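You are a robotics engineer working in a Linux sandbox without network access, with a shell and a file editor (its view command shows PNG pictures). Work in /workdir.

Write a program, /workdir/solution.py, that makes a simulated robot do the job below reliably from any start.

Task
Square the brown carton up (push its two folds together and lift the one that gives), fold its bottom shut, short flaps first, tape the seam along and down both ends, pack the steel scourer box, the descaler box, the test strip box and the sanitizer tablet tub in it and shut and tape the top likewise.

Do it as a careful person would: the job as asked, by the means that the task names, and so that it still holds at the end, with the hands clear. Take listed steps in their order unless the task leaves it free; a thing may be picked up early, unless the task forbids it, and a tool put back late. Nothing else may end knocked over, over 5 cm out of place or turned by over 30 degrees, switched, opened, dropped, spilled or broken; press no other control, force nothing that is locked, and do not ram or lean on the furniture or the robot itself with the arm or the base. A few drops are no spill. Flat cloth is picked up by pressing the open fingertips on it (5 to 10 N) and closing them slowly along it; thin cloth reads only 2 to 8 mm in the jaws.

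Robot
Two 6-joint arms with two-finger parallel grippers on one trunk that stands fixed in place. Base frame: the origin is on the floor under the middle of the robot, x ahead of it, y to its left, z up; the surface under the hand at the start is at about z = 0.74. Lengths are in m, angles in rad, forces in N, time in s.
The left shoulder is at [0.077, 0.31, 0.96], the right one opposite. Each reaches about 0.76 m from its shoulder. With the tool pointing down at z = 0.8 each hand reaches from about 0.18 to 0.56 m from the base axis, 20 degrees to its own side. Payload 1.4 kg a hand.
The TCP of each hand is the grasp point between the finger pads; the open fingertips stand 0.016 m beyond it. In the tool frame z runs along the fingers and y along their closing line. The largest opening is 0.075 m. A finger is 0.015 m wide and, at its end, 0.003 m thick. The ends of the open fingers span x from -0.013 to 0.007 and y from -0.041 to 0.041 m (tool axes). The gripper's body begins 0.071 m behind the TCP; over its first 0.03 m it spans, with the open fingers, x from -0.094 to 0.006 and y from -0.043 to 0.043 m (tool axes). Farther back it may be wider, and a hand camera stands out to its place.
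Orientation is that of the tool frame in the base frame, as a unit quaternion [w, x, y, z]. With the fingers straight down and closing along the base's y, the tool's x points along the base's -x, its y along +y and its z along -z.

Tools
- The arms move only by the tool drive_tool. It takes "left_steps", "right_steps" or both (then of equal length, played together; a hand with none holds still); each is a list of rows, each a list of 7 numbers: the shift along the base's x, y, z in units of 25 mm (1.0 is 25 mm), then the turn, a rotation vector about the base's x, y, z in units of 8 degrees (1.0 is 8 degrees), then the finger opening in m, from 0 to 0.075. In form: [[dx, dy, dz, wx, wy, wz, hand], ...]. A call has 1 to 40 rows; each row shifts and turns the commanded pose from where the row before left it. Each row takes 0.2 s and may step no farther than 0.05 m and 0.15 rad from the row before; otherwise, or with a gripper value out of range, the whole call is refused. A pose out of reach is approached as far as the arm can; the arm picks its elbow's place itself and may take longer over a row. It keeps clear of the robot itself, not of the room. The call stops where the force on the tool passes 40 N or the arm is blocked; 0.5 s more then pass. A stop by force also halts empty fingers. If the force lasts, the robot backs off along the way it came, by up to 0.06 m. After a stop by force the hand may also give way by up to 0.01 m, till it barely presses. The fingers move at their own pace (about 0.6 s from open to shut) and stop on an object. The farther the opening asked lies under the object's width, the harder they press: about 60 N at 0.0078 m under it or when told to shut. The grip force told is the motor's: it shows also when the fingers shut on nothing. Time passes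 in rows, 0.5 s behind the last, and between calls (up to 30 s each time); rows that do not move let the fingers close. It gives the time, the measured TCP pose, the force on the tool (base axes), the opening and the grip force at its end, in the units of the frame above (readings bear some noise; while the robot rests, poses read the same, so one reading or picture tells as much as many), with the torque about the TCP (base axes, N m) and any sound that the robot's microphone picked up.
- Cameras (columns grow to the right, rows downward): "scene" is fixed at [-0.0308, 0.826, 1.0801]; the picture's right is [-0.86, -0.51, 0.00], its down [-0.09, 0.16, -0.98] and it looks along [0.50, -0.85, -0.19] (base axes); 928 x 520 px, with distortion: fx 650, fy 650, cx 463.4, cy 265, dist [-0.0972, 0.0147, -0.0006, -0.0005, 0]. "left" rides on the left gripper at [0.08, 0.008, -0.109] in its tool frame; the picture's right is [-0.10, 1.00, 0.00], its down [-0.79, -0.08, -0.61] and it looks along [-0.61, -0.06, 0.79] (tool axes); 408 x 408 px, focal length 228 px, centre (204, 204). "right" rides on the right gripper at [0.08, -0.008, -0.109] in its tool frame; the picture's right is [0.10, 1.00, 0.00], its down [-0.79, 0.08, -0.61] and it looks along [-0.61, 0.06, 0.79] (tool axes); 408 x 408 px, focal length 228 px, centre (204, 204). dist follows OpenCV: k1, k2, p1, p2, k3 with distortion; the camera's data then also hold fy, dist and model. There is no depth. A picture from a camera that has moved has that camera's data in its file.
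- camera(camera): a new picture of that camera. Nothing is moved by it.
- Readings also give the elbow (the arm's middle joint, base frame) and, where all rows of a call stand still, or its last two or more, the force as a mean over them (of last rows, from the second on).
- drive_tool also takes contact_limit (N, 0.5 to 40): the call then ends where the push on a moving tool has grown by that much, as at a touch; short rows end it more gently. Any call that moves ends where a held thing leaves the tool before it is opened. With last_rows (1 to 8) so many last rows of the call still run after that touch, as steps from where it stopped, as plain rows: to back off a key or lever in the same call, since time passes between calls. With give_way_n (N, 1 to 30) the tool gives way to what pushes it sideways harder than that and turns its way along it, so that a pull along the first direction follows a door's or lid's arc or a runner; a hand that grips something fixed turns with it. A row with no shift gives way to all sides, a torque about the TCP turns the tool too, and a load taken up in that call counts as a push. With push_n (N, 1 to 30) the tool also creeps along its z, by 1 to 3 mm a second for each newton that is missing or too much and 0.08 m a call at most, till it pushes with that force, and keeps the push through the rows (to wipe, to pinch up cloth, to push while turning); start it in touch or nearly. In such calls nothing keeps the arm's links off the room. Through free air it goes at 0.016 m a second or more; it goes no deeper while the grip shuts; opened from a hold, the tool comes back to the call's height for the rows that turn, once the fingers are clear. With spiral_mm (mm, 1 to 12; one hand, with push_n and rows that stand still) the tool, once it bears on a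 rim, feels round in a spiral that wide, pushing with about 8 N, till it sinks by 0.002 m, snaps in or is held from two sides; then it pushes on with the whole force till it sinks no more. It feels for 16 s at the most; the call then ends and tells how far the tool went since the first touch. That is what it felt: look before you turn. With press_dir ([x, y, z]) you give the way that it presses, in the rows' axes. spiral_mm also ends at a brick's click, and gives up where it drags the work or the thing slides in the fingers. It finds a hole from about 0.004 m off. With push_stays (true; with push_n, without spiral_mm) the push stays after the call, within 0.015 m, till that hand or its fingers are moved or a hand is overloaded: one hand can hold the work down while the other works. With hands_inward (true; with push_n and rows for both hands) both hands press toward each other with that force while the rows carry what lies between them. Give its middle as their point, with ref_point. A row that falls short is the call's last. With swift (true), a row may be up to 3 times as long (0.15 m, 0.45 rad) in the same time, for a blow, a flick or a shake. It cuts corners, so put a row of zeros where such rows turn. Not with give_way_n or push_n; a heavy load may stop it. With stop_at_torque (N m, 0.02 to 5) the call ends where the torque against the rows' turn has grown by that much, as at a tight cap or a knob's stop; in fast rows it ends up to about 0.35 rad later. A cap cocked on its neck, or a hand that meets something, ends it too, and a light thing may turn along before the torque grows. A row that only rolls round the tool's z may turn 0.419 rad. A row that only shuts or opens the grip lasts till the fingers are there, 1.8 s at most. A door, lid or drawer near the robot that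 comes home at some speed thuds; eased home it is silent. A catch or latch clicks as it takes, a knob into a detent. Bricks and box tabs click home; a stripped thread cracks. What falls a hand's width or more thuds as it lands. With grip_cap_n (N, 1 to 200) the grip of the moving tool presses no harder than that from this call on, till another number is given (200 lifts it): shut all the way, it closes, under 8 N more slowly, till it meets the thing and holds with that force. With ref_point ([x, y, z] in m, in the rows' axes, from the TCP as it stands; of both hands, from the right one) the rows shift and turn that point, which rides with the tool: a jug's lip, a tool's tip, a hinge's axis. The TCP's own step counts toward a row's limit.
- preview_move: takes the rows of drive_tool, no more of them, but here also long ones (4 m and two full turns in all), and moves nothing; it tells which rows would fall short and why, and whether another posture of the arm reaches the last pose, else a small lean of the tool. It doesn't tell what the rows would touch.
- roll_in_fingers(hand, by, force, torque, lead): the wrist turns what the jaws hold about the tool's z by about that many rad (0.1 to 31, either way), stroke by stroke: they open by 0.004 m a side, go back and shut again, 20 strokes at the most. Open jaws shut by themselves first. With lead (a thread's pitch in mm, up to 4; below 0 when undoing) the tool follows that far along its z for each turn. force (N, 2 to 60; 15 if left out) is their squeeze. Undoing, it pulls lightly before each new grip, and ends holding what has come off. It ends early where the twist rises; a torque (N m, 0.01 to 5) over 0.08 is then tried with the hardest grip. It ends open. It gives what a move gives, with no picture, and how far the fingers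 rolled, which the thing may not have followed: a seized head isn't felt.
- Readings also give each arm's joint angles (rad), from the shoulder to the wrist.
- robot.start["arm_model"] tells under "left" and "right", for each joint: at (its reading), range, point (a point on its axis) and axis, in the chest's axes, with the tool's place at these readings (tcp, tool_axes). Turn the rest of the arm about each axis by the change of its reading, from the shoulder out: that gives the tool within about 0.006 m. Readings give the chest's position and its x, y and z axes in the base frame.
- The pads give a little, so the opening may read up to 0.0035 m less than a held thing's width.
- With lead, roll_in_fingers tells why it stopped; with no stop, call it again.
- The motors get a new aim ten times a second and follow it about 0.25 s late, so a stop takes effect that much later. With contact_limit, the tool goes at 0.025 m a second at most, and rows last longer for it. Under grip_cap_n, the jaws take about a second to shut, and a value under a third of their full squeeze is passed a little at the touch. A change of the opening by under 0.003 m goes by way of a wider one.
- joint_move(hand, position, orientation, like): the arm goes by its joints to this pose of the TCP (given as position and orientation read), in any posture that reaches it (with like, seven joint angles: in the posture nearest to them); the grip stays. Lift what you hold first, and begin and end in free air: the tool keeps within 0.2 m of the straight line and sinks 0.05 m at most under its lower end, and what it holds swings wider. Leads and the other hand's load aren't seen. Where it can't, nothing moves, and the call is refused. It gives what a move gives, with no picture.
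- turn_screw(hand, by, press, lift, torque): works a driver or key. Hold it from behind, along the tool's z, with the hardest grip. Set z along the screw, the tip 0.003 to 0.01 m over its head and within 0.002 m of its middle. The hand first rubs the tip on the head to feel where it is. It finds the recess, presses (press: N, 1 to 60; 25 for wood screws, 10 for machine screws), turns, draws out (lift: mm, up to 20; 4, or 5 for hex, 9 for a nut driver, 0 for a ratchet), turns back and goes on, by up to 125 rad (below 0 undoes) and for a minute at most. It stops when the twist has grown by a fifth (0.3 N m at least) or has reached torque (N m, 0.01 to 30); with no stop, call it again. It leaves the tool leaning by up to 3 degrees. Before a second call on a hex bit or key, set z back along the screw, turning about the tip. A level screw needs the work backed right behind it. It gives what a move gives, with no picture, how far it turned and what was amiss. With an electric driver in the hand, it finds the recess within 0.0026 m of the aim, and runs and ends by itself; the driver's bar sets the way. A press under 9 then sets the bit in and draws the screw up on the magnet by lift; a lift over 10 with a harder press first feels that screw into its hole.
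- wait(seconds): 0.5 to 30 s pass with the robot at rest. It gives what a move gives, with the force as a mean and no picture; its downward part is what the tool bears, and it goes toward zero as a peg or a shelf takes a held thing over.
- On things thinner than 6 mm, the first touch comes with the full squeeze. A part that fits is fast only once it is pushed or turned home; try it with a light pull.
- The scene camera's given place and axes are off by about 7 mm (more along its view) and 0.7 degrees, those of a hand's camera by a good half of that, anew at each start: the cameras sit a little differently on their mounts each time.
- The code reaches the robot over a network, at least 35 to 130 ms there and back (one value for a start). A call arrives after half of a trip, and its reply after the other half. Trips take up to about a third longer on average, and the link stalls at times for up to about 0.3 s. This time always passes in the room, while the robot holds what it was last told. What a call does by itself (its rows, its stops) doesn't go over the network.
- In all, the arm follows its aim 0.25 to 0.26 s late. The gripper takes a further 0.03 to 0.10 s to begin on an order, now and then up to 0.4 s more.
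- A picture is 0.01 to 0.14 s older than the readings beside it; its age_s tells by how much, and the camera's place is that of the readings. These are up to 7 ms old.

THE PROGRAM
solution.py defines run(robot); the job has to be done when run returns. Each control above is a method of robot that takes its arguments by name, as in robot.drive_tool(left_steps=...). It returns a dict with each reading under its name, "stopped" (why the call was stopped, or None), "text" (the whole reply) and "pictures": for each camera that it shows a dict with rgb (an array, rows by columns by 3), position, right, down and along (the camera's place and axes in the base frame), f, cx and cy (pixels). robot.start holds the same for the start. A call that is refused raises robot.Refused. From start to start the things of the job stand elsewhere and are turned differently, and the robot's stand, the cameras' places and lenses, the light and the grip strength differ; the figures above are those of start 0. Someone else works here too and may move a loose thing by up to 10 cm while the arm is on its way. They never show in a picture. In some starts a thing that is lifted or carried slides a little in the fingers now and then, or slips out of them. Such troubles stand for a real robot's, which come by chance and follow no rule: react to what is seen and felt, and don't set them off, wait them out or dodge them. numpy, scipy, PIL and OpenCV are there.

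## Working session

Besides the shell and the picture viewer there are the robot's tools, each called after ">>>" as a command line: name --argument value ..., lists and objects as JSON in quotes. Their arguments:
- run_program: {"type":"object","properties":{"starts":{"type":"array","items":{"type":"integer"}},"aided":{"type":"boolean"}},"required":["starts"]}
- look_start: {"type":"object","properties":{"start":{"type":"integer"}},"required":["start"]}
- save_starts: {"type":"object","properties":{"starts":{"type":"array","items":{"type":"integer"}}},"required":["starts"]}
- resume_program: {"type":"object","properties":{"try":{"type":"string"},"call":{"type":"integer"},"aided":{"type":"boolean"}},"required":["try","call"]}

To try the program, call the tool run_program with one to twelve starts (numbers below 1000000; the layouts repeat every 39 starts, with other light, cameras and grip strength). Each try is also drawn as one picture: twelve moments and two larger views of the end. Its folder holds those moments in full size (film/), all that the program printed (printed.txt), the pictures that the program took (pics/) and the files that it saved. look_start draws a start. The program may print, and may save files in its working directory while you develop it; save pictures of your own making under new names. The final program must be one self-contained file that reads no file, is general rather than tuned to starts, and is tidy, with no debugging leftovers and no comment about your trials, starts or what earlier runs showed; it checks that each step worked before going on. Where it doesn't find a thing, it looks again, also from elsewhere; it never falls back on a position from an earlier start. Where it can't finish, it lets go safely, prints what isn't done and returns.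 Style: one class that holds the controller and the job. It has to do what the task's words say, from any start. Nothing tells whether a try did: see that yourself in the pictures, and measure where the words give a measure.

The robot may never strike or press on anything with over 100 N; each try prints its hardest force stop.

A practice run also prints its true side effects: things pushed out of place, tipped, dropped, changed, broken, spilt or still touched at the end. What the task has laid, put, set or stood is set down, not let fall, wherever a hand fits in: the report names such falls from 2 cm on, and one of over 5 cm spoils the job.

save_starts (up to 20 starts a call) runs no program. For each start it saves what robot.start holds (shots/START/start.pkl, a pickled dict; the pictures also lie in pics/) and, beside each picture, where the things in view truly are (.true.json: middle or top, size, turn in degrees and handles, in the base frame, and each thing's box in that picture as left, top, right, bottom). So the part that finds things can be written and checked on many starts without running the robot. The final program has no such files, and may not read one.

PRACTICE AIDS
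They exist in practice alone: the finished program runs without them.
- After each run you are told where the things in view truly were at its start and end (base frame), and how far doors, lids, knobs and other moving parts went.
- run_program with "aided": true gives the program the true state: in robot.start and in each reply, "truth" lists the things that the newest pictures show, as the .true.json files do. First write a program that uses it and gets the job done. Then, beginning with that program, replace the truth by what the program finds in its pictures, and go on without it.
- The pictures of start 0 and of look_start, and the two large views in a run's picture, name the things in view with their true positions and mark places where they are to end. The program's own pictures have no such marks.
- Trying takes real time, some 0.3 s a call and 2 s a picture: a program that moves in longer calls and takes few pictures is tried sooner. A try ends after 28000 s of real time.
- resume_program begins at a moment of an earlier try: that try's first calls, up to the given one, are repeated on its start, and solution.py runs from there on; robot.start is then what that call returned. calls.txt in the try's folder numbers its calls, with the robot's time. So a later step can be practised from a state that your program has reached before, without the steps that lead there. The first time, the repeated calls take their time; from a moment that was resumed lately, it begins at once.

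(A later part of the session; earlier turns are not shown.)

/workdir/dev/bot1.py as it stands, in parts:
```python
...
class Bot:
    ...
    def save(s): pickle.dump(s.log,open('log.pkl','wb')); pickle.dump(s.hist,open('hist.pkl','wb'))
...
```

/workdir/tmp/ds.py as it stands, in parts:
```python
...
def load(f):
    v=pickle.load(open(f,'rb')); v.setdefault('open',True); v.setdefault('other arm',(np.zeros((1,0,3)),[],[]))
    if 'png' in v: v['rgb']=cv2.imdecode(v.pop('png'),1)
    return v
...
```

```bash
cd /workdir; cat src/g_job.py; grep -n "def seek_gun" -A32 src/c_see.py; grep -n "^def fallen_guns" -A40 src/a_head.py; grep -n "HANDLE\|^GUN_\|^ROLL\|^GRASPS\|^TO_TAPE\|^RESTS" src/a_head.py
```

```text
    # ------------------------------------------------------------------ the job

    def attempt(self, step, *arguments):
        """Run a step and tell whether it got through. If not, the hands are taken back."""
        try:
            step(*arguments)
            return True
        except (Failed, self.robot.Refused) as failure:
            print(f'Trouble: {failure}.')
            self.withdraw()
            return False

    def insist(self, step, *arguments):
        if not any(self.attempt(step, *arguments) for _ in range(3)):
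            raise Failed('a step has failed three times')

    def square(self):
        believed = dict(self.carton)
        self.find_carton()
        if np.abs(self.model() - carton_model(**believed))[::3, :, :2].max() < 0.008:
            self.note_carton(**believed)
        for _ in range(4):
            self.attempt(self.square_up)
            self.find_carton(*(dict(corner=rad(angle)) for angle in (2, 30, 55, 75, 88)))
            if self.carton['corner'] > rad(78):
                self.squared = True
                return
        raise Failed('the carton does not stay square')

    def roll_to(self, roll):
        turned = True
        for _ in range(7):
            before = self.carton['roll']
            if abs(before - roll) < 0.1:
                return
            if abs(np.cos(before)) > 0.5:
                self.centre_carton()
                turned = self.attempt(self.carry_carton, WORK_SPOT, True)
            else:
                if not turned or self.plan_standing_up()[1] > 0.55:
                    self.centre_carton(TIPPING_SPOT)
                if self.carton['corner'] < rad(75):
                    self.square()
                turned = self.attempt(self.stand_up)
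            self.find_carton(dict(roll=before), dict(roll=before - np.pi / 2))
        raise Failed('the carton does not turn over')

    def centre_carton(self, spot=WORK_SPOT):
        """Slide the carton to this spot if it is off it."""
        off = self.carton_pose() - self.spot(spot)
        if np.linalg.norm(off[:2]) > 0.035 or abs(off[2]) > rad(14):
            self.attempt(self.carry_carton, spot, False)
            self.find_carton()

    def fold_flaps(self):
        end = upper_end(self.carton)
        for _ in range(7):
            self.centre_carton()
            if self.carton[end][::2].max() < rad(18):
                folded = self.attempt(self.fold_short_flaps, 158 if self.unpacked else 151)
                self.find_carton(*self.foldings([0], [10, 90]))
                if not folded:
                    continue
                self.centre_carton()
            self.attempt(self.fold_long_flaps)
            self.find_carton(*self.foldings([5, 28, 52], [90]))
            if self.carton[end][::2].min() > rad(40):
                return
        raise Failed('the flaps do not stay folded')

    def make_stick(self, step):
        """Run a taping step until the tape is there. A gun that sits askew in the fingers misses the seam: aim beside it, then take it anew."""
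        for usual in (self.aside, 0):
            for self.aside in (usual, usual + 0.012, usual - 0.012):
                if self.attempt(step):
                    return
                self.find_tape()
            self.insist(self.put_gun, self.gun_stand)
        raise Failed('the tape does not stick')

    def tape(self):
        """Tape the right half of the seam and the right end, turn the carton round and do the same again."""
        for half in range(2):
            self.centre_carton()
            self.aside = 0
            self.make_stick(self.tape_seam)
            self.make_stick(self.tape_end)
            if not half:
                self.turn_round()

    def pack(self):
        self.centre_carton()
        self.attempt(self.find_items, self.unpacked)
        went_well, failures = True, 0
        for _ in range(30):
            if not self.unpacked or failures > 9:
                break
            self.park('left')
            went_well = self.attempt(self.pack_next, not went_well)
            if not went_well:
                failures += 1
                views = self.find_carton()
                self.find_packed()
                self.find_items(self.unpacked[:1], views)
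        if self.unpacked:
            raise Failed(f'the {self.unpacked[0]} cannot be packed')

    def return_gun(self):
        home = gun_slabs(*self.gun_home).reshape(-1, 3)
        if gaps(home, np.array(self.obstacles['carton'])).min() < 0.025 or not any(self.has_room(grasp, self.gun, self.gun_home) for grasp in GRASPS):
            if not self.unpacked and not len(self.held['right']):
                self.centre_carton(WORK_SPOT + [0, 0.1, 0])
        for _ in range(3):
            self.insist(self.put_gun, self.gun_home)
            self.move(rows=2, right=dict(w=OPEN))
            self.find_gun(self.gun_home, [self.look('right')])
            if self.gun_is_at(self.gun_home, 0.025):
                return self.park(*SIDE)
        raise Failed('the tape gun does not come to lie in its place')

    def stages(self):
        return [('finding the things', self.insist, self.survey), ('laying the tape gun ready', self.insist, self.stand_gun),
                ('squaring the carton up', self.square), ('turning its bottom up', self.roll_to, -np.pi),
                ('folding its bottom shut', self.fold_flaps), ('taping its bottom', self.tape),
                ('standing it upright', self.roll_to, -2 * np.pi), ('packing it', self.pack),
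                ('folding its top shut', self.fold_flaps), ('taping its top', self.tape), ('putting the tape gun back', self.return_gun)]

    def work(self):
        """Do the job. Where it cannot be finished, put the gun back, take the hands away and tell what is left."""
        stages = self.stages()
        for k, (_, step, *arguments) in enumerate(stages):
            try:
                step(*arguments)
            except Exception as failure:
                print(f'Giving up: {failure}. Not done:', '; '.join(name for name, *_ in stages[k:]) + '.')
                self.attempt(self.withdraw)
                if self.gun_home is not None:
                    self.attempt(self.return_gun)
                self.attempt(self.park, *SIDE)
                return
        print('The carton is packed, shut and taped.')
160:    def seek_gun(self):
161-        """Find the gun wherever it has fallen; tells its roll, which is 0 if it lies right side up."""
162-        for place in (self.gun[:2], (0.42, -0.55), (0.55, -0.4), (0.3, -0.42), (0.33, -0.75), (0.58, -0.7), (0.55, -0.15), (0.3, -0.05)):
163-            views = []
164-            for angle in ((0.42, 68, 0, 0), (0.36, 55, -25, -50), (0.36, 55, 25, 50)):
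165-                with contextlib.suppress(Failed):
166-                    views += self.look_at(np.r_[place, TABLE], right=angle)
167-                match, pose, roll = max(fallen_guns(views), key=lambda guess: guess[0], default=(0, None, 0))
168-                if match < 0.5:
169-                    break
170-                place = gun_slabs(*pose, roll)[:2].mean((0, 1))[:2]
171-            if match > 1.2:
172-                self.note_gun(pose, roll)
173-                return roll
174-        raise Failed('the tape gun is lost')
175-
176-    def make_out_item(self, views, name, beyond=0):
177-        """Note the item where these views show it best, if that is `beyond` its noted place; tells whether they show it."""
178-        length, width, _ = ITEMS[name]
179-        noted, finds = self.items.get(name), []
180-        size = noted[2] if noted else ITEMS[name]
181-        for view in views:
182-            for p, pixel in patches(view, name):
183-                moved = np.linalg.norm((p - noted[0])[:2]) if noted else np.inf
184-                if gaps(p[None], gun_slabs(*self.gun)) < 0.03 or beyond and moved > 0.15:
185-                    continue
186-                shape = functools.partial(item_pieces, size)
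187-                guesses = [(1, search([view], name, shape, p, 0.03, 0.005, rad(np.arange(0, 180 if length > width else 1, 15)))[1])]
188-                for trust, guess in guesses + [(1.2, np.r_[noted[0][:2], noted[1]])] if moved < 0.04 else guesses:
189-                    pose, matched, share = fit_shape([view], name, shape, guess, (0.02, 0.02, 0.3), np.array([5, 3, 2]) * max(1, 0.001 / pixel), sway=1)
190-                    corners, = shape(*pose)
191-                    whole = np.mean(in_sight(view, corners)[1] | (corners[:, 0] < PLATFORM[..., 0].max() + 0.025))
192-                    if matched >= 8 and share > (0.55 if moved < 0.04 else 0.65) and whole > (0.45 if moved < 0.04 else 0.7):
517:def fallen_guns(views):
518-    """Each way in which a red patch in these views may be the gun's handle: the mean likeness, the pose and the roll."""
519-    for view in views:
520-        _, labels, stats, _ = cv2.connectedComponentsWithStats(np.uint8(tint(view, 'gun') > 0.5) * (1 - view['hidden']))
521-        for label, roll in itertools.product(1 + np.flatnonzero(stats[1:, 4] > 100), RESTS):
522-            origin, axes = gun_frame(0, 0, 0, roll)
523-            handle = origin + axes @ HANDLE
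524-            spots = on_plane(view, np.argwhere(labels == label)[:, ::-1], handle[2])[:, :2]
525-            variances, ways = np.linalg.eigh(np.cov(spots.T))
526-            if 0.05 < np.sqrt(12 * variances[1]) < 0.2 and variances[1] > 3 * variances[0]:
527-                for yaw in np.arctan2(*ways[::-1, 1]) + np.array([0, np.pi]):
528-                    guess = np.r_[spots.mean(0) - (rz(yaw) @ handle)[:2], yaw]
529-                    shape = functools.partial(gun_reds, roll=roll, hub=shows_hub(view, *guess, roll))
530-                    pose, _, _ = fit_shape([view], 'gun', shape, guess, (0.02, 0.02, 0.2), (12, 6, 3))
531-                    yield np.mean([likeness(each, *pose, roll) for each in views]), pose, roll
532-
533-
534-def shows_tape(views, points, across):
535-    """Whether these points of the carton are taped: tape is about twice as strongly coloured as the card beside it."""
536-    taped = np.zeros(len(points), bool)
537-    for view in views:
538-        strength = cv2.GaussianBlur(np.abs(view['chroma']), (0, 0), 1.5)
539-        on, beside = (sum(sample(strength, project(view, points + side * across)) for side in (off, -off)) for off in (0.011, 0.055))
540-        taped |= (on > 1.4 * beside) & in_sight(view, points)[1]
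541-    return taped
542-
543-
544-def find_fingertips(view):
545-    """Pixels of the two open fingertips, or None where they do not stand out from what is behind them."""
546-    mirror = -SIDE[view['hand']]
547-    grey, found = view['rgb'].max(2).astype(np.float32)[:, ::mirror], []
548-    for shape, best in zip(TIP_OUTLINES, ((141, 171), (265, 181))):
549-        along = np.linspace(0, len(shape) - 1, 400)
550-        line = np.c_[[np.interp(along, range(len(shape)), c) for c in shape.T]].T
551-        arc = np.r_[0, np.cumsum(np.linalg.norm(np.diff(line, axis=0), axis=1))]
552-        line = line[np.searchsorted(arc, np.arange(0.5, arc[-1]))]
553-        normals = np.gradient(line, axis=0) @ [[0, -1], [1, 0]]
554-        normals /= np.linalg.norm(normals, axis=1, keepdims=True)
555-        for reach, step in ((22, 1), (1.2, 0.1)):
556-            tries = np.stack(np.meshgrid(*[np.arange(-reach, reach + 0.01, step)] * 2), -1).reshape(-1, 1, 2) + best
557-            outer, inner = sample(grey, tries + line + normals), sample(grey, tries + line - normals)
71:GUN_HEIGHT, GUN_WEIGHT, GUN_MIDDLE, HANDLE_WIDTH = 0.029, 4.5, np.array([0.02, 0, 0]), 0.022
72:HANDLE, ROLL, ROLLER, ROLLER_RADIUS = np.array([-0.0875, -0.02, 0]), np.array([0.0376, 0.0077, 0]), np.array([0.1405, -0.05, 0]), 0.013
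73:GUN_BALLS = np.array([(-138, -17, 0, 18), (-105, -17, 0, 18), (-70, -17, 0, 18), (-35, -17, 0, 18), (105, -35, 0, 28),
78:RESTS = {0: (0, GUN_HEIGHT), 90: (6, 0.047), -90: (22, 0.049), 180: (4, 0.027)}
264:    parts = ((HANDLE, (0.13, 0.022, 0.028)), (ROLL, (0.11, 0.11, 0.054)), ((0.12, -0.04, 0), (0.07, 0.05, 0.056)))
271:    parts = [drum(ROLL + 0.0245 * UP, 0.0375, 0.001)] * bool(hub) + [block(HANDLE, (0.127, 0.021, 0.027))]
304:GRASPS = [(np.array([x, -0.019, z]), ry(-rad(tilt)) @ DOWN @ rz(rad(roll))) for x, z, tilt, roll in (
306:TO_TAPE = GRASPS[-1]
523:            handle = origin + axes @ HANDLE
```

```bash
cd /workdir; ls runs/078_start2/pics | head -40; ls runs/078_start2/film; sed -n 1,198p src/b_ctl.py
```

```text
000_left.json
000_left.png
000_right.json
000_right.png
000_scene.json
000_scene.png
004_right.json
004_right.png
007_right.json
007_right.png
010_right.json
010_right.png
012_right.json
012_right.png
015_right.json
015_right.png
019_left.json
019_left.png
022_left.json
022_left.png
025_left.json
025_left.png
027_left.json
027_left.png
030_left.json
030_left.png
035_right.json
035_right.png
063_scene.json
063_scene.png
064_right.json
064_right.png
067_right.json
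067_right.png
069_right.json
069_right.png
072_right.json
072_right.png
077_right.json
077_right.png
00_0s.png
01_27s.png
02_53s.png
03_97s.png
04_115s.png
05_153s.png
06_203s.png
07_255s.png
08_326s.png
09_454s.png
10_559s.png
11_683s.png
class CartonJob:
    """Controller of both arms, perception and the steps of the job."""

    def __init__(self, robot):
        self.robot = robot
        self.reply = robot.start
        self.errors = {h: np.zeros(15) for h in SIDE}
        self.first_joints = {h: self.read_joints(h) for h in SIDE}
        self.opening = {h: OPEN for h in SIDE}
        self.payload = {h: (0.0, np.zeros(3)) for h in SIDE}
        self.held = {h: np.zeros((0, 4)) for h in SIDE}
        self.obstacles = {'table': [block([0.5, 0, TABLE - 0.1], [3, 3, 0.2])], 'platform': PLATFORM}
        self.carton, self.items, self.unpacked = {}, {}, list(ITEMS)
        self.squared = self.gun_astray = False
        self.rips = self.aside = self.sag = 0
        self.edge = self.gun = self.gun_home = self.gun_stand = self.grasp = None
        self.command, self.aim, self.lag, self.wrench = {}, {}, {}, {}
        for hand in SIDE:
            self.take_command(hand)

    # ------------------------------------------------------------------ arm control

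    def read_joints(self, hand):
        q, s = self.reply[hand + '_joint angles'], -SIDE[hand]
        return np.array([s * q[0], q[1], q[3], q[4], -s * (q[5] - np.pi / 2), s * q[6]])

    def place(self, hand, joints, at=(0, 0, 0), errors=None):
        """Where the tool point `at` truly is at these motor angles, and the tool's orientation."""
        errors = self.errors[hand] if errors is None else errors
        p, R, _ = forward(hand, joints + errors[:6])
        return p + R @ at + errors[6:9], R

    def pose(self, hand, at=(0, 0, 0)):
        return self.place(hand, self.read_joints(hand), at)

    def aimed(self, hand, at=(0, 0, 0)):
        return self.place(hand, self.aim[hand], at)

    def take_command(self, hand):
        """Take the pose in which the hand stands as the robot's command."""
        w, x, y, z = self.reply[hand + '_orientation']
        self.command[hand] = np.array(self.reply[hand + '_position']), Rotation.from_quat([x, y, z, w]).as_matrix()
        self.aim[hand] = self.read_joints(hand)
        self.lag[hand], self.wrench[hand] = np.zeros(6), np.zeros(6)

    def stay(self, hand):
        """After a move that was cut short, tell the robot anew to hold the hand where it is."""
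        self.take_command(hand)
        with contextlib.suppress(self.robot.Refused):
            self.reply = self.robot.joint_move(hand=hand, position=self.reply[hand + '_position'], orientation=self.reply[hand + '_orientation'],
                                               like=self.reply[hand + '_joint angles'])

    def solve(self, hand, p, R, at=(0, 0, 0)):
        """Motor angles that put the tool point `at` at this pose, or just short of it, and their distance from the limits."""
        a = inverse(hand, np.asarray(p) - R @ at - self.errors[hand][6:9], R) - self.errors[hand][:6]
        a += np.clip(LOW[2] + 0.1 - a[2], 0, 0.5) * np.array([0, -0.5, 1, -0.5, 0, 0])
        return a, min((a - LOW).min(), (HIGH - a).min())

    def move(self, step=0.03, rows=1, **paths):
        """Drive one or both hands through waypoints, both in time with each other.

        A waypoint is a dict with any of p (place of the tool point `at`), R, w (opening) and F (force
        to exert there), or with q for motor angles; what is left out stays as it is.
        """
        paths = {h: path if isinstance(path, list) else [path] for h, path in paths.items()}
        now = {h: (self.aim[h], self.opening[h], self.wrench[h]) for h in paths}
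        samples = {h: [] for h in paths}
        for k in range(max(map(len, paths.values()))):
            legs = {h: self.leg(h, now[h], path[k] if k < len(path) else {}, step) for h, path in paths.items()}
            count = max(rows, *(n for n, _ in legs.values()))
            for h, (_, along) in legs.items():
                samples[h] += [along((i + 1) / count) for i in range(count)]
                now[h] = samples[h][-1]
        self.play(samples)

    def leg(self, hand, start, to, step):
        """The number of rows that one leg of a path needs, and its state as a function of progress."""
        a0, opening, wrench0 = start
        at = np.asarray(to.get('at', (0, 0, 0)), float)
        p0, R0 = self.place(hand, a0, at)
        p1, R1 = np.asarray(to.get('p', p0), float), to.get('R', R0)
        spin = turn_vector(R1 @ R0.T)
        wrench1 = wrench0
        if 'F' in to:
            wrench1 = np.r_[to['F'], np.cross(R1 @ at, to['F'])]
        if 'q' in to:
            need = np.abs((to['q'] - a0) * [1.3, 1.3, 1.3, 1, 1, 0.8]).max() / min(0.1, 3 * step)
        else:
            need = max(np.linalg.norm(p1 - p0) / step, np.linalg.norm(spin) / min(0.1, 5 * step))

        def along(f):
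            if 'q' in to:
                a = a0 + f * (to['q'] - a0)
            else:
                a, margin = self.solve(hand, p0 + f * (p1 - p0), turn(f * spin) @ R0, at)
                if margin < -0.03:
                    raise Failed(f'the {hand} arm cannot reach {np.round(p1, 3)}')
            return a, float(to.get('w', opening)), wrench0 + f * (wrench1 - wrench0)

        return int(np.ceil(need + np.linalg.norm(wrench1[:3] - wrench0[:3]) / 2.5 - 1e-6)), along

    def play(self, samples):
        """Send the samples as rows. The command leads by what friction, payload and pressing take."""
        rows = {h: [] for h in samples}
        for step in zip(*samples.values()):
            targets = {}
            for hand, (a, opening, wrench) in zip(samples, step):
                change = a - self.aim[hand]
                wanted = np.sign(change) * friction(a) - self.lag[hand]
                self.lag[hand] += np.clip(wanted, -3 * np.abs(change), 3 * np.abs(change))
                self.aim[hand], self.opening[hand], self.wrench[hand] = a, opening, wrench
                weight, centre = self.payload[hand]
                torque = jacobian(hand, a, np.zeros(3)).T @ wrench + jacobian(hand, a, centre)[2] * weight
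                lead = self.lag[hand] + torque / STIFFNESS
                lead /= max(1, np.linalg.norm(forward(hand, a + lead)[0] - forward(hand, a)[0]) / 0.085)
                p, R, _ = forward(hand, np.clip(a + lead, LOW + 0.01, HIGH - 0.01))
                targets[hand] = p - self.command[hand][0], turn_vector(R @ self.command[hand][1].T)
                self.command[hand] = p, R
            parts = int(max(max(np.linalg.norm(d) / 0.049, np.linalg.norm(t) / 0.148) for d, t in targets.values())) + 1
            for hand, (d, t) in targets.items():
                rows[hand] += [[*(d / parts / 0.025).tolist(), *(t / parts / rad(8)).tolist(), self.opening[hand]]] * parts
        for k in range(0, max(map(len, rows.values())), 40):
            self.reply = self.robot.drive_tool(**{h + '_steps': r[k:k + 40] for h, r in rows.items()})
            self.rips += len(re.findall(r'\brip\b', self.reply['text']))
            if self.reply['stopped'] or 'out of reach' in self.reply['text']:
                why = self.reply['stopped'] or 'out of reach'
                for hand in SIDE:
                    self.stay(hand)
                raise Failed(f'a move was stopped ({why})')

    def settle(self, *hands, within=0.001, tries=5):
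        """Take out what friction leaves of the position error of hands that touch nothing."""
        for _ in range(tries):
            off = [h for h in hands if np.linalg.norm(self.pose(h, TIP)[0] - self.aimed(h, TIP)[0]) > within]
            if not off:
                break
            for hand in off:
                error = self.aim[hand] - self.read_joints(hand)
                way = np.sign(error)
                lag = way * np.maximum(way * (self.lag[hand] + error), 0.75 * friction(self.aim[hand]))
                self.lag[hand] = np.where(np.abs(error) * LEVER > within / 2, np.clip(lag, -0.08, 0.08), self.lag[hand])
            self.move(**{hand: {} for hand in off})

    def follow(self, paths, first=0, last=None, step=0.015):
        self.move(step, **{hand: path[first:last] for hand, path in paths.items()})

    def persist(self, paths, k, step):
        """Go on to waypoint k, and take that up again if a jolt stops it."""
        for _ in range(2):
            with contextlib.suppress(Failed):
                return self.follow(paths, k, k + 1, step)
        self.follow(paths, k, k + 1, step)

    def push(self, paths, first=0, last=None, within=0.005, most=5):
        """Follow waypoints against a resistance along their `way`, harder or softer where a hand trails or leads; tells whether they got through.

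        No hand goes on while one trails: it would slide along what it pushes.
        """
        extra = dict.fromkeys(paths, 0.0)
        for ways in list(zip(*paths.values()))[first:last]:
            for _ in range(6):
                self.move(0.012, **{h: dict(to, F=to['F'] + extra[h] * to['way']) for h, to in zip(paths, ways)})
                behind = {h: (to['p'] - self.pose(h, to['at'])[0]) @ to['way'] for h, to in zip(paths, ways)}
                for hand, to in zip(paths, ways):
                    give = to['way'] @ jacobian(hand, self.aim[hand], to['at'])[:3]
                    change = 0.7 * behind[hand] / (give / STIFFNESS @ give)
                    extra[hand] = np.clip(extra[hand] + (max(change, 1) if behind[hand] > within else change), -2, most)
                if max(behind.values()) < within:
                    break
            if max(behind.values()) > 3 * within:
                return False
        return True

    def grips(self, hand):
        return self.reply[hand + '_width'] > self.opening[hand] + 0.0012

    def unload(self, hand):
        self.payload[hand], self.held[hand] = (0.0, np.zeros(3)), np.zeros((0, 4))

    def withdraw(self):
        """Note what has slipped out, ease off, and raise the hands from whatever they touch."""
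        for hand in SIDE:
            if not self.grips(hand):
                self.unload(hand)
        if self.grasp and 'gun' not in self.obstacles and not len(self.held['right']):
            point, R = self.grasp
            p, tool = self.pose('right', -R.T @ point)
            self.note_gun(np.r_[p[:2], np.arctan2(*(tool @ R[0])[1::-1])])
            self.gun_astray = True
        with contextlib.suppress(Failed):
            self.move(**{hand: dict(F=np.zeros(3)) for hand in SIDE})
        for hand in SIDE:
            self.stay(hand)
            p, R = self.aimed(hand)
            if p[2] < TABLE + 0.24:
                a, margin = self.solve(hand, p + 0.09 * UP - 0.015 * R[:, 2], R)
                with contextlib.suppress(Failed):
                    self.move(0.015, **{hand: dict(q=a if margin > 0 else self.aim[hand] - [0, 0.22, 0, 0, 0, 0])})
```

```bash
cd /workdir; cat src/b_plan.py; sed -n 60,82p src/a_head.py; sed -n 250,310p src/a_head.py; sed -n 495,516p src/a_head.py; grep -n "def shove" -A16 src/*.py | grep -v e_tape
```

```text
    # ------------------------------------------------------------------ planning

    def slabs(self, *but):
        return np.array([s for name, slabs in self.obstacles.items() if name not in but for s in slabs])

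    def balls(self, hand, joints, openings):
        centres, radii, keep = arm_balls(hand, joints + self.errors[hand][:6], openings, self.held[hand])
        return centres + self.errors[hand][6:9], radii, keep

    def postures(self, hand, path):
        """The motor angles at each of these waypoints."""
        if 'q' in path[0]:
            return np.array([to['q'] for to in path])
        p = np.array([to['p'] - to['R'] @ to['at'] if 'at' in to else to['p'] for to in path])
        return inverse(hand, p - self.errors[hand][6:9], np.array([to['R'] for to in path])) - self.errors[hand][:6]

    def shortfalls(self, paths, fixed):
        """By how much these paths lack joint range and clearance: 0 is ample, from 1 on they cannot be run.

        The robot stops short of its platform and its own arms by its readings, so those gaps count without their errors.
        A waypoint's `avoid` holds blocks that stand there at that moment only, `spare` a gap for the fingertips too.
        """
        lacks, balls = {}, {}
        for hand in SIDE:
            path = paths.get(hand) or [dict(q=self.aim[hand])]
            a = self.postures(hand, path)
            centres, radii, keep = self.balls(hand, a, [to.get('w', self.opening[hand]) for to in path])
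            p, _, (shoulder, elbow, *_) = forward(hand, a)
            as_read = centres - (self.place(hand, a)[0] - p)[:, None]
            balls[hand] = centres, as_read, radii
            if hand not in paths:
                continue
            room, wanted = gaps(centres, fixed), np.maximum(keep, [[to.get('spare', -1)] for to in path])
            if 'avoid' in path[0]:
                blocks = [to.get('avoid', path[0]['avoid']) for to in path]
                room = np.minimum(room, gaps(centres, np.array([np.resize(b, (max(map(len, blocks)), 8, 3)) for b in blocks])))
            own = np.stack([shoulder + f * (elbow - shoulder) for f in np.linspace(0, 1, 7)] + [shoulder - 0.05 * UP, shoulder - 0.1 * UP], 1)
            lacks[hand, 'joints'] = np.c_[np.maximum(LOW + 0.16 - a, a + 0.16 - HIGH) / 0.15, (0.8 - a[:, 2]) / 0.4]
            lacks[hand, 'things'] = (wanted + radii - room) / np.maximum(wanted, 0.008)
            lacks[hand, 'platform'] = (0.027 + radii - gaps(as_read, PLATFORM)) / 0.015
            posts = np.r_[MAST, arm_base(other(hand)) + np.outer([-0.08, -0.04, 0, 0.04], UP)]
            lacks[hand, 'posts'] = (0.085 + radii - distances(as_read, posts).min(2)) / 0.022
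            lacks[hand, 'own arm'] = (0.09 - (distances(as_read, own).min(2) - radii)[:, :len(TOOL_BALLS)].min(1)) / 0.028
            lacks[hand, 'jumps'] = np.abs(np.diff(a, axis=0)) - (9 if 'apart' in path[0] else 1.2)
        (*left, left_radii), (*right, right_radii) = balls.values()
        lacks['other arm'] = (0.028 + left_radii - (np.minimum(*map(distances, left, right)) - right_radii).min(2)) / 0.026
        self.lacks = lacks
        return np.maximum(np.concatenate([lack.ravel() for lack in lacks.values()]), 0)

    def choose(self, plan, usual, spread, but=(), tries=6):
        """The parameters near the usual ones for which `plan` gives paths with ample room, and their worst shortfall."""
        fixed, usual, spread = self.slabs(*but), np.asarray(usual, float), np.asarray(spread, float)
        random, best = np.random.default_rng(0), None
        for k in range(tries):
            fit = least_squares(lambda x: np.r_[self.shortfalls(plan(*(usual + spread * x)), fixed), 0.3 * x],
                                random.uniform(-1.8, 1.8, len(usual)) * (k > 0), bounds=(-2, 2), max_nfev=25, ftol=0.003)
            best = fit if best is None or fit.cost < best.cost else best
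            worst = best.fun[:-len(usual)].max()
            if worst < 0.5:
                break
        return usual + spread * best.x, worst

    def planned(self, plan, usual, spread, but=()):
        x, worst = self.choose(plan, usual, spread, but)
        if worst > 1:
            raise Failed('there is no room for the arms')
        return plan(*x)

    def free_spot(self, size, usual, spread):
        """A pose near the usual one at which a footprint of this size is on the table, clear of other things and of the gun's own place."""
        things = self.slabs('table', 'carton')
        home = gun_slabs(*self.gun_home)
        rim = np.array([(a, b, 0) for a in np.linspace(-1, 1, 9) for b in np.linspace(-1, 1, 9) if 1 in (abs(a), abs(b))]) * [*size, 0] / 2

        def misfit(x):
            spot = usual + spread * x
            points = rim @ rz(spot[2]).T + [spot[0], spot[1], TABLE + 0.02]
            lacks = np.r_[(0.025 - gaps(points, things)) / 0.005, (self.edge + 0.11 - spot[0]) / 0.01, -gaps(points, home) / 0.015 * self.squared]
            return np.r_[np.maximum(lacks, 0), x]

        return usual + spread * least_squares(misfit, np.zeros(3)).x

    def approach(self, paths):
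        self.travel(**{hand: path[0] for hand, path in paths.items()})

    def travel(self, **goals):
        """Bring the hands through free air to these waypoints, round whatever stands between."""
        ends = {h: self.postures(h, [to])[0] for h, to in goals.items()}
        widths = {h: to.get('w', self.opening[h]) for h, to in goals.items()}

        def plan(*x):
            paths = {}
            for (hand, end), bends in zip(ends.items(), np.reshape(x, (-1, 2, 6))):
                f = np.linspace(0, 1, 13)[1:, None]
                way = self.aim[hand] + f * (end - self.aim[hand]) + np.sin(np.pi * f * [1, 2]) @ bends
                paths[hand] = [dict(q=q, w=np.interp(t, [0.3, 0.7], [self.opening[hand], widths[hand]]), spare=min(0.025, 0.15 * min(t, 1 - t)))
                               for q, t in zip(way, f[:, 0])]
            return paths

        self.move(step=0.04, **self.planned(plan, np.zeros(12 * len(goals)), np.full(12 * len(goals), 0.4)))
# Things to pack: their size, and their place in the carton, along and across it. The tub stands on the descaler box:
# only the lowest box fits under the sweep of a short flap, so the others keep to the middle.
ITEMS = {'steel scourer box': (0.095, 0.055, 0.045), 'descaler box': (0.09, 0.05, 0.036), 'test strip box': (0.075, 0.04, 0.026),
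         'sanitizer tablet tub': (0.05, 0.05, 0.045)}
BERTHS = dict(zip(ITEMS, ((0.003, 0.039), (-0.007, -0.028), (0.085, -0.033), (-0.004, -0.029))))

# Hue (degrees), saturation, and how strictly other hues are left out.
COLOURS = {'card': (35, 0.36, 0.8), 'gun': (2, 0.8, 1.6), 'tape': (29, 0.8, 1.6), 'floor': (15, 0.4, 2.5),
           **dict(zip(ITEMS, ((218, 0.45, 1), (134, 0.25, 0.7), (49, 0.75, 1.5), (-10, 0.6, 1.6))))}

# Tape gun, in its own axes: x from the handle to the nose, z up as it lies.
GUN_HEIGHT, GUN_WEIGHT, GUN_MIDDLE, HANDLE_WIDTH = 0.029, 4.5, np.array([0.02, 0, 0]), 0.022
HANDLE, ROLL, ROLLER, ROLLER_RADIUS = np.array([-0.0875, -0.02, 0]), np.array([0.0376, 0.0077, 0]), np.array([0.1405, -0.05, 0]), 0.013
GUN_BALLS = np.array([(-138, -17, 0, 18), (-105, -17, 0, 18), (-70, -17, 0, 18), (-35, -17, 0, 18), (105, -35, 0, 28),
                      *[(37 + 32 * np.cos(a), 7.5 + 32 * np.sin(a), 0, 29) for a in np.arange(6) * np.pi / 3],
                      (140, -50, 15, 14), (140, -50, -15, 14), (127, -25, 15, 14), (127, -25, -15, 14)]) / 1000

# How the gun can come to rest: for each roll about its handle, the rise of its nose (both in degrees) and its height.
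RESTS = {0: (0, GUN_HEIGHT), 90: (6, 0.047), -90: (22, 0.049), 180: (4, 0.027)}


def turn(vector):
    return Rotation.from_rotvec(np.asarray(vector, float)).as_matrix()

def pairs(long, short):
    """Fold angles of the four flaps of one end, from degrees."""
    return rad([long, short, long, short])


def gun_frame(x, y, yaw, roll=0):
    """The origin and the axes of the gun as it rests on the table."""
    rise, height = RESTS[roll]
    return np.array([x, y, TABLE + height]), rz(yaw) @ ry(-rad(rise)) @ rx(rad(roll))


def gun_slabs(*pose):
    origin, axes = gun_frame(*pose)
    parts = ((HANDLE, (0.13, 0.022, 0.028)), (ROLL, (0.11, 0.11, 0.054)), ((0.12, -0.04, 0), (0.07, 0.05, 0.056)))
    return np.array([block(np.array(centre), size) for centre, size in parts]) @ axes.T + origin


def gun_reds(x, y, yaw, roll=0, hub=True):
    """The red parts of the tape gun: the hub of its roll, and its handle."""
    origin, axes = gun_frame(x, y, yaw, roll)
    parts = [drum(ROLL + 0.0245 * UP, 0.0375, 0.001)] * bool(hub) + [block(HANDLE, (0.127, 0.021, 0.027))]
    return [part @ axes.T + origin for part in parts]


def item_pieces(size, x, y, yaw):
    """The coloured part of an item: a whole box, or the lid of the round tub."""
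    if size[0] == size[1]:
        return [drum(np.array([x, y, TABLE + size[2] - 0.0065]), size[0] / 2 - 0.0005, 0.011)]
    return [block(np.array([x, y, TABLE + size[2] / 2]), size, rz(yaw))]


def leaflet(x, y, yaw):
    """The leaning sheet, from the middle of its foot."""
    axes = rz(yaw) @ rx(rad(64))
    return [block([x, y, TABLE] + 0.148 * axes[:, 1], (0.425, 0.296, 0.003), axes)]


def pointing(way, dip, swing=0, roll=0):
    """A tool along this level direction, dipped, swung about the vertical and rolled, all in degrees."""
    return rz(np.arctan2(way[1], way[0]) + rad(swing)) @ ry(rad(dip)) @ FLANGE @ rz(rad(roll))


def blend(ends, f):
    """Values between the first and the second half of `ends`."""
    first, last = np.reshape(ends, (2, -1))
    return first + f * (last - first)


PLATFORM = block([-0.04, 0, 0.7], [0.404, 0.88, 0.32])[None]
CLEAR_OF_PLATFORM = 0.197
MAST = np.array([(-0.04, 0, z) for z in np.arange(0.88, 1.3, 0.04)])

# How the right hand may hold the gun: the point on the handle and the tool's orientation, in the gun's axes.
GRASPS = [(np.array([x, -0.019, z]), ry(-rad(tilt)) @ DOWN @ rz(rad(roll))) for x, z, tilt, roll in (
    (-0.07, -0.005, 25, 0), (-0.062, 0.003, -3, 0), (-0.07, -0.005, 42, 0), (-0.06, -0.005, -25, 180), (-0.06, -0.005, 0, 180), (-0.052, -0.005, 20, 180))]
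TO_TAPE = GRASPS[-1]


def project(view, points, eye=None):
    position, axes = eye or view['eye']
    length, width, height = ITEMS[name]
    _, _, stats, centroids = cv2.connectedComponentsWithStats(np.uint8(tint(view, name) > 0.5) * (1 - view['hidden']))
    for area, p in zip(stats[1:, 4], on_plane(view, centroids[1:], TABLE + 0.7 * height)):
        pixel = np.linalg.norm(p - view['eye'][0]) / view['f']
        if 0.25 < area * pixel ** 2 / (length * width) < 4 and pixel < 0.003 and 0.1 < p[0] < 0.9:
            yield p, pixel


def shows_hub(view, *pose):
    origin, axes = gun_frame(*pose)
    return (view['eye'][0] - origin) @ axes[:, 2] > 0.04


def likeness(view, *pose):
    """How much of the gun's red and of its tape is where this pose has them, as a share of the handle's area."""
    origin, axes = gun_frame(*pose)
    red, tape = (np.clip(3 * tint(view, colour) - 1.2, 0, 1) for colour in ('gun', 'tape'))
    reds = silhouette(view, gun_reds(*pose, shows_hub(view, *pose)))
    roll = silhouette(view, [drum(ROLL, 0.055, 0.05) @ axes.T + origin]) & ~reds
    return ((2 * red - 1)[reds].sum() + (tape - red)[roll].sum() / 2) * (np.linalg.norm(view['eye'][0] - origin) / view['f']) ** 2 / 0.003


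--
src/f_pack.py:123:    def shove(self, hand, name, edge, way, far):
src/f_pack.py-124-        """Put a fingertip down beside this point of a thing that is out of grasp, and push it that way."""
src/f_pack.py-125-        def plan(*lean):
src/f_pack.py-126-            return {hand: [dict(p=edge + gone * way + lift * UP, R=pointing(self.outward(hand, edge), *lean), w=0, at=TIP)
src/f_pack.py-127-                           for gone, lift in ((-0.025, 0.045), (-0.025, 0), (far, 0), (far - 0.015, 0.06))]}
src/f_pack.py-128-
src/f_pack.py-129-        self.park(other(hand))
src/f_pack.py-130-        paths = self.planned(plan, [60, 0, 0], [20, 20, 50], but=[name])
src/f_pack.py-131-        self.approach(paths)
src/f_pack.py-132-        self.follow(paths, 1, step=0.008)
src/f_pack.py-133-
src/f_pack.py-134-    def drag(self, name, shift):
src/f_pack.py-135-        """Press a fingertip on an item and drag it by that much."""
src/f_pack.py-136-        p, yaw, size = self.items[name]
src/f_pack.py-137-        top = p + min(size) * UP
src/f_pack.py-138-
src/f_pack.py-139-        def plan(hand, *lean):
```

```bash
cd /workdir; python3 - <<'E'
import json,pickle
d=json.load(open('shots/0/pics/000_scene.true.json')) if __import__('os').path.exists('shots/0/pics/000_scene.true.json') else None
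import glob
if d is None:
    f=glob.glob('shots/0/**/*.true.json',recursive=True); print(f); d=json.load(open(f[0]))
for t in (d if isinstance(d,list) else d.get('things',d)):
    if 'gun' in str(t.get('name','')): print(t)
E
sed -n 8,20p src/z_dev.py; sed -n 20,45p src/z_dev.py; grep -n "true\|FAILED\|seek" runs/078_start3/log.txt | tail -12; cat runs/078_start8/printed.txt | head; tail -3 runs/078_start2/log.txt
```

```text
    def __init__(s, r, n): s.r = r; s.n = n; s.start = r.start; s.Refused = r.Refused; s.last = []; s.t = 0
    def __getattr__(s, k):
        def f(**kw):
            o = getattr(s.r, k)(**kw); s.n += 1; s.t = o.get('t', s.t)
            if k == 'camera': s.last.append(o)
            else:
                s.last = []
                extra = [l for l in o['text'].split('\n') if not l.startswith(('left_', 'right_', 't:', 'chest', 'stops so far', 'stopped in', 'left joints', 'right joints'))]
                extra = [l for l in extra if 'heard' not in l or re.sub(r'heard|rip|snap|at|[^a-z]', '', l)]
                if extra or o['stopped']: print('  >>', s.n, o['stopped'] or '', *extra, file=LOG)
            return o
        return f
def caller(k=2):
def caller(k=2):
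    f = sys._getframe(k)
    while f.f_code.co_name in ('follow', 'persist', 'look_at', '<listcomp>', 'approach', 'look', 'planned', 'choose', 'f'): f = f.f_back
    return f.f_code.co_name
class Dev(CartonJob):
    dry = False; trust = True; hover = False
    def grips(s, h): return s.dry or CartonJob.grips(s, h)
    def note(s, *a): print('  ', s.robot.n, *[mm(x) if isinstance(x, np.ndarray) else x for x in a], file=LOG)
    def ck(s, name):
        d = {k: v for k, v in s.__dict__.items() if k not in ('robot', 'lacks')}
        if not s.dry: pickle.dump((s.robot.n, d), open(f'ck_{name}.pkl', 'wb'))
        print('CK', name, s.robot.n, 't=%.0f' % s.robot.t, file=LOG)
    def things(s): return {t['name'].replace('brown carton', 'bc'): t for o in s.robot.last for t in o.get('truth', [])}
    def snap(s, *cams):
        for c in cams: s.robot.camera(camera=c)
        return s.things()
    def look(s, hand):
        if s.dry: return dict(hand=hand)
        v = CartonJob.look(s, hand); T = {t['name'].replace('brown carton', 'bc'): t for t in s.robot.last[-1].get('truth', [])}
        d = {k: x for k, x in v.items() if k not in ('chroma', 'hidden', 'rgb')}
        pickle.dump(dict(d, png=cv2.imencode('.png', v['rgb'])[1], truth=T, carton=dict(s.carton), errors=s.errors, gunpose=s.gun, items=dict(s.items), grasp=s.grasp, tag=caller(), n=s.robot.n), open('view_%04d.pkl' % s.robot.n, 'wb')); return v
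    def st(s, tag, *hands, at=(0, 0, 0)):
        for h in hands:
            p, R = s.pose(h, at); p1, R1 = s.aimed(h, at)
            s.note(tag, h[0], p, 'e', p - p1, dg(turn_vector(R @ R1.T)), 'F', s.reply[h + '_wrist_force'], 'w', s.reply[h + '_width'])
    def follow(s, paths, first=0, last=None, step=0.015):
15:   57 seek 0 6 calls [452, -680] 233 true [441, -672, 769] -127.0 tilt 0
22:   67 seek 0 6 calls [422, -583] -137 true [410, -579, 769] -137.0 tilt 0
66 put_gun Trouble: the tape gun is lost.
89 put_gun Trouble: the tape gun is lost.
112 put_gun Trouble: the tape gun is lost.
END 115 laying the tape gun ready Failed('a step has failed three times')
    raise Failed('a step has failed three times')
<run_path>.Failed: a step has failed three times
```

```bash
cd /workdir; python3 - <<'E'
from PIL import Image
import glob
fs=['runs/078_start2/film/06_203s.png','runs/078_start2/film/07_255s.png']+sorted(glob.glob('runs/078_start7/film/*.png'))[4:6]+sorted(glob.glob('runs/078_start8/film/*.png'))[3:5]
ims=[Image.open(f).convert('RGB') for f in fs]; print([i.size for i in ims], fs)
w,h=ims[0].size; s=640/w
W=Image.new('RGB',(1280,int(h*s)*3))
for k,i in enumerate(ims): W.paste(i.resize((640,int(h*s))),((k%2)*640,(k//2)*int(h*s)))
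W.save('tmp/v.png')
E
```

```text
[(640, 400), (640, 400), (640, 400), (640, 400), (640, 400), (640, 400)] ['runs/078_start2/film/06_203s.png', 'runs/078_start2/film/07_255s.png', 'runs/078_start7/film/04_76s.png', 'runs/078_start7/film/05_91s.png', 'runs/078_start8/film/03_49s.png', 'runs/078_start8/film/04_71s.png']
```

View /workdir/tmp/v.png

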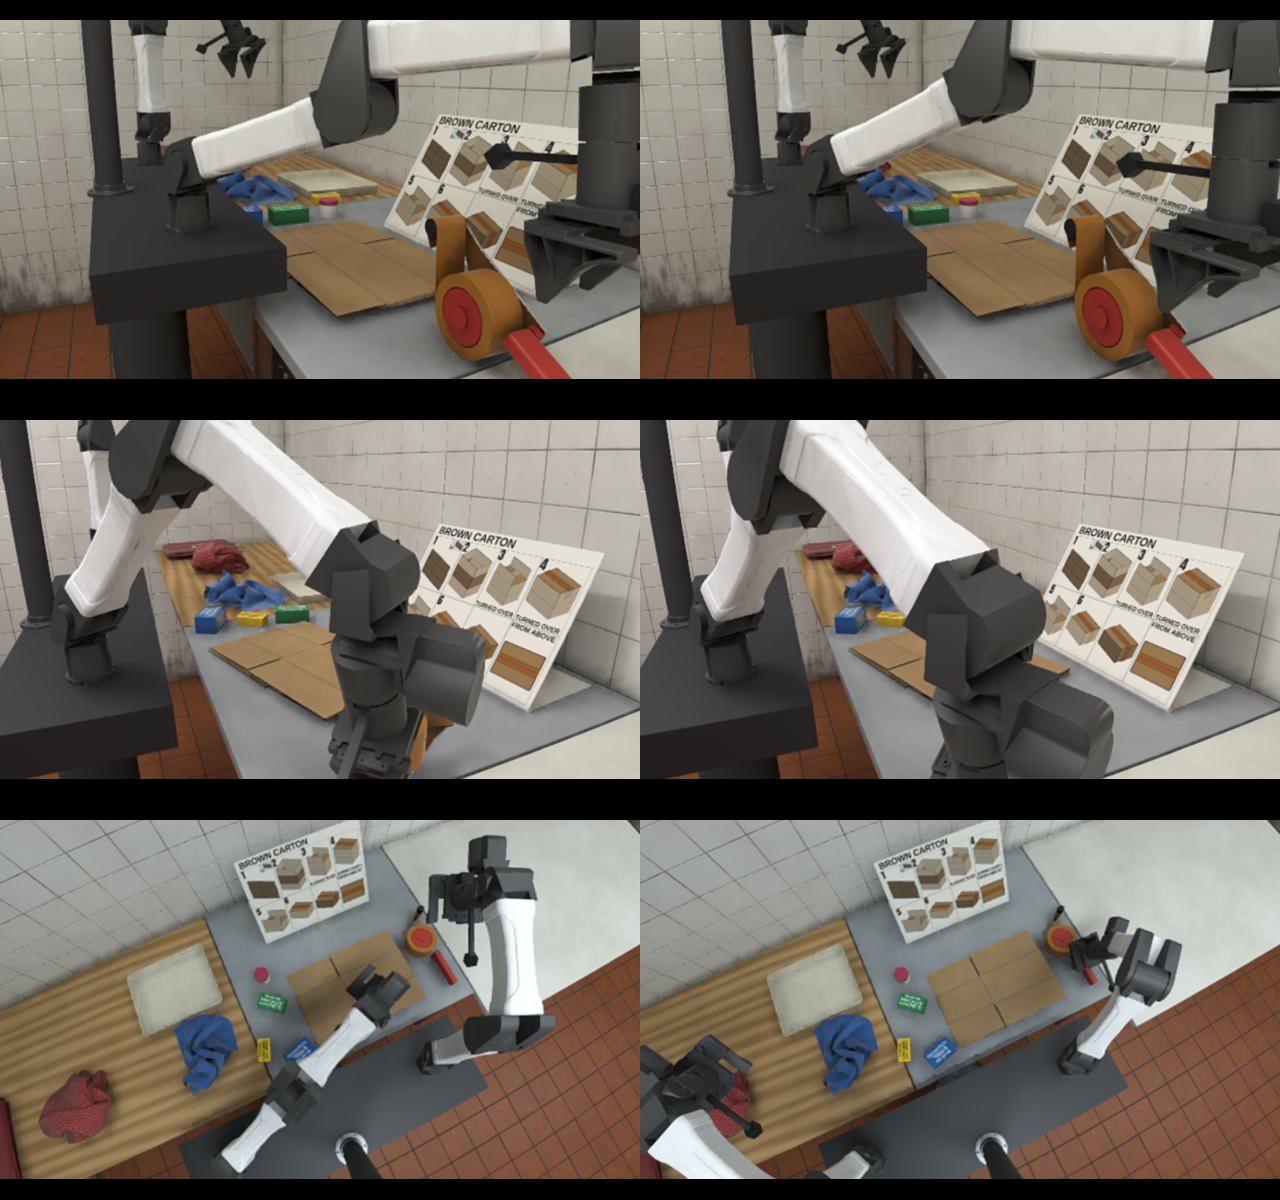

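```bash
cd /workdir; cat tmp/t12.py; sed -n 1,40p tmp/ds.py | cut -c1-200; python3 - <<'E'
import pickle,glob,cv2,numpy as np
ims=[]
for s in (7,8):
    for f in sorted(glob.glob(f'runs/078_start{s}/view_*.pkl')):
        n=int(f[-8:-4])
        if 46<=n<=69:
            d=pickle.load(open(f,'rb')); im=cv2.imdecode(d['png'],1)[...,::-1].copy()
            t=d['truth'].get('red tape gun'); print(s,n,t and (t['centre'],t['yaw'],t['tilt']))
            cv2.putText(im,f'{s}:{n}',(5,25),0,.8,(0,255,0),2); ims.append(cv2.resize(im,(256,256)))
while len(ims)%5: ims.append(0*ims[0])
cv2.imwrite('tmp/v.png',np.vstack([np.hstack(ims[k:k+5]) for k in range(0,len(ims),5)]))
E
```

```text
exec(open('tmp/ds.py').read())
for run,ns in (('071_start30',(225,227,229,231)),('070_start16',(228,230))):
    j=ckjob(run,2); V=[j.placed(v) for v in views(run) if v['n'] in ns]
    t=V[0]['truth']['red tape gun']; print(t['centre'],t['yaw'])
    for vs in [[v] for v in V]+[V[:3]]:
        t0=time.time(); G=sorted(fallen_guns(vs),key=lambda g:-g[0])
        print([v['n'] for v in vs],'%.1fs'%(time.time()-t0),[(round(g[0],2),mm(g[1][:2]),dg(g[1][2]),g[2]) for g in G[:3]])
    v=V[1]; ch=v['chroma']; m=(abs(ch)>.6)&(abs(np.angle(ch)-rad(30))<rad(12)); print('tape',np.degrees(np.angle(ch[m].mean())),abs(ch[m].mean()),m.sum())
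exec(open('/workdir/tmp/hd.py').read())
sys.path.insert(0,'/workdir/tmp'); from vm import sheet
def load(f):
    v=pickle.load(open(f,'rb')); v.setdefault('open',True); v.setdefault('other arm',(np.zeros((1,0,3)),[],[]))
    if 'png' in v: v['rgb']=cv2.imdecode(v.pop('png'),1)
    return v
def views(run): return [load(f) for f in sorted(glob.glob(f'/workdir/runs/{run}/view_*.pkl'))]
def job(s,cls=CartonJob):
    class R: start=pickle.load(open(f'/workdir/shots/{s}/start.pkl','rb'))
    return cls(R)
def ckjob(run,k,cls=CartonJob):
    j=cls(R0); j.__dict__.update(pickle.load(open(f'/workdir/runs/{run}/ck_{k}.pkl','rb'))[1]); return j
def runviews(run,k=1):
    j=ckjob(run,k); return j,[j.placed(v) for v in views(run)]
S56=[0,5,10,13,14,22,25,29,32,37]
def truth(V):
    T={}
    for v in V: T.update(v['truth'])
    return T
ERR=pickle.load(open('/workdir/tmp/err2.pkl','rb'))
def calibrated(s,run='056',cls=CartonJob):
    j=job(s,cls); j.errors=ERR[s]; V=[j.placed(v) for v in views(f'{run}_start{s}')]; return j,V,truth(V)
def ortho(v,z,x0,x1,y0,y1,res,im=None):
    X,Y=np.meshgrid(np.arange(x1,x0,-res),np.arange(y1,y0,-res),indexing='ij'); uv=project(v,np.dstack([X,Y,0*X+z])).astype(np.float32)
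    return cv2.remap((v['rgb']*(1-v['hidden'][...,None]) if im is None else im),uv[...,0],uv[...,1],cv2.INTER_LINEAR)
def draw(v,pieces,sc=3,im=None,col=(0,255,0)):
    im=cv2.resize(v['rgb'],None,fx=sc,fy=sc,interpolation=cv2.INTER_CUBIC) if im is None else im
    for p in outline(v,pieces,step=2)[2]: cv2.circle(im,tuple(((p+.5)*sc-.5).round().astype(int).tolist()),1 if sc>1 else 0,col,-1)
    return im
def flip(im): return np.ascontiguousarray(im[::-1,::-1])
def crop(v,im,p,r=90,sc=3):
    x,y=np.clip(project(v,p),r,408-r).astype(int); return np.ascontiguousarray(im[(y-r)*sc:(y+r)*sc,(x-r)*sc:(x+r)*sc][::-1,::-1])
def fit(V,c,shape,g,lee,re=(8,4,3,2)): return fit_outline(V,c,lambda x:(shape(*x),[v['eye'] for v in V]),g,lee,re)
def untwist(s,V):
    """move the views into the true frame (takes out the common shift)"""
    t=A(*L[s]['m'][:2],rad(L[s]['yaw'])); f=fit(V[:5]+V[6:11],'card',flat_carton,t,[.01,.01,.03])[0]; R=rz(t[2]-f[2])
    for v in V: p,a=v['eye']; v['eye']=R@(p-A(*f[:2],0))+A(*t[:2],0),R@a
7 51 ([0.37, -0.601, 0.767], 104.0, 176)
7 53 ([0.37, -0.601, 0.767], 104.0, 176)
7 55 ([0.37, -0.601, 0.767], 104.0, 176)
7 57 ([0.37, -0.601, 0.767], 104.0, 176)
7 59 ([0.37, -0.601, 0.767], 104.0, 176)
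7 61 ([0.37, -0.601, 0.767], 104.0, 176)
7 63 ([0.37, -0.601, 0.767], 104.0, 176)
7 65 ([0.37, -0.601, 0.767], 104.0, 176)
7 67 None
7 69 None
8 52 ([0.385, -0.726, 0.767], 120.0, 176)
8 54 ([0.385, -0.726, 0.767], 120.0, 176)
8 56 None
8 58 ([0.385, -0.726, 0.767], 120.0, 176)
8 60 ([0.385, -0.726, 0.767], 120.0, 176)
8 62 ([0.385, -0.726, 0.767], 120.0, 176)
8 64 None
8 66 None
```

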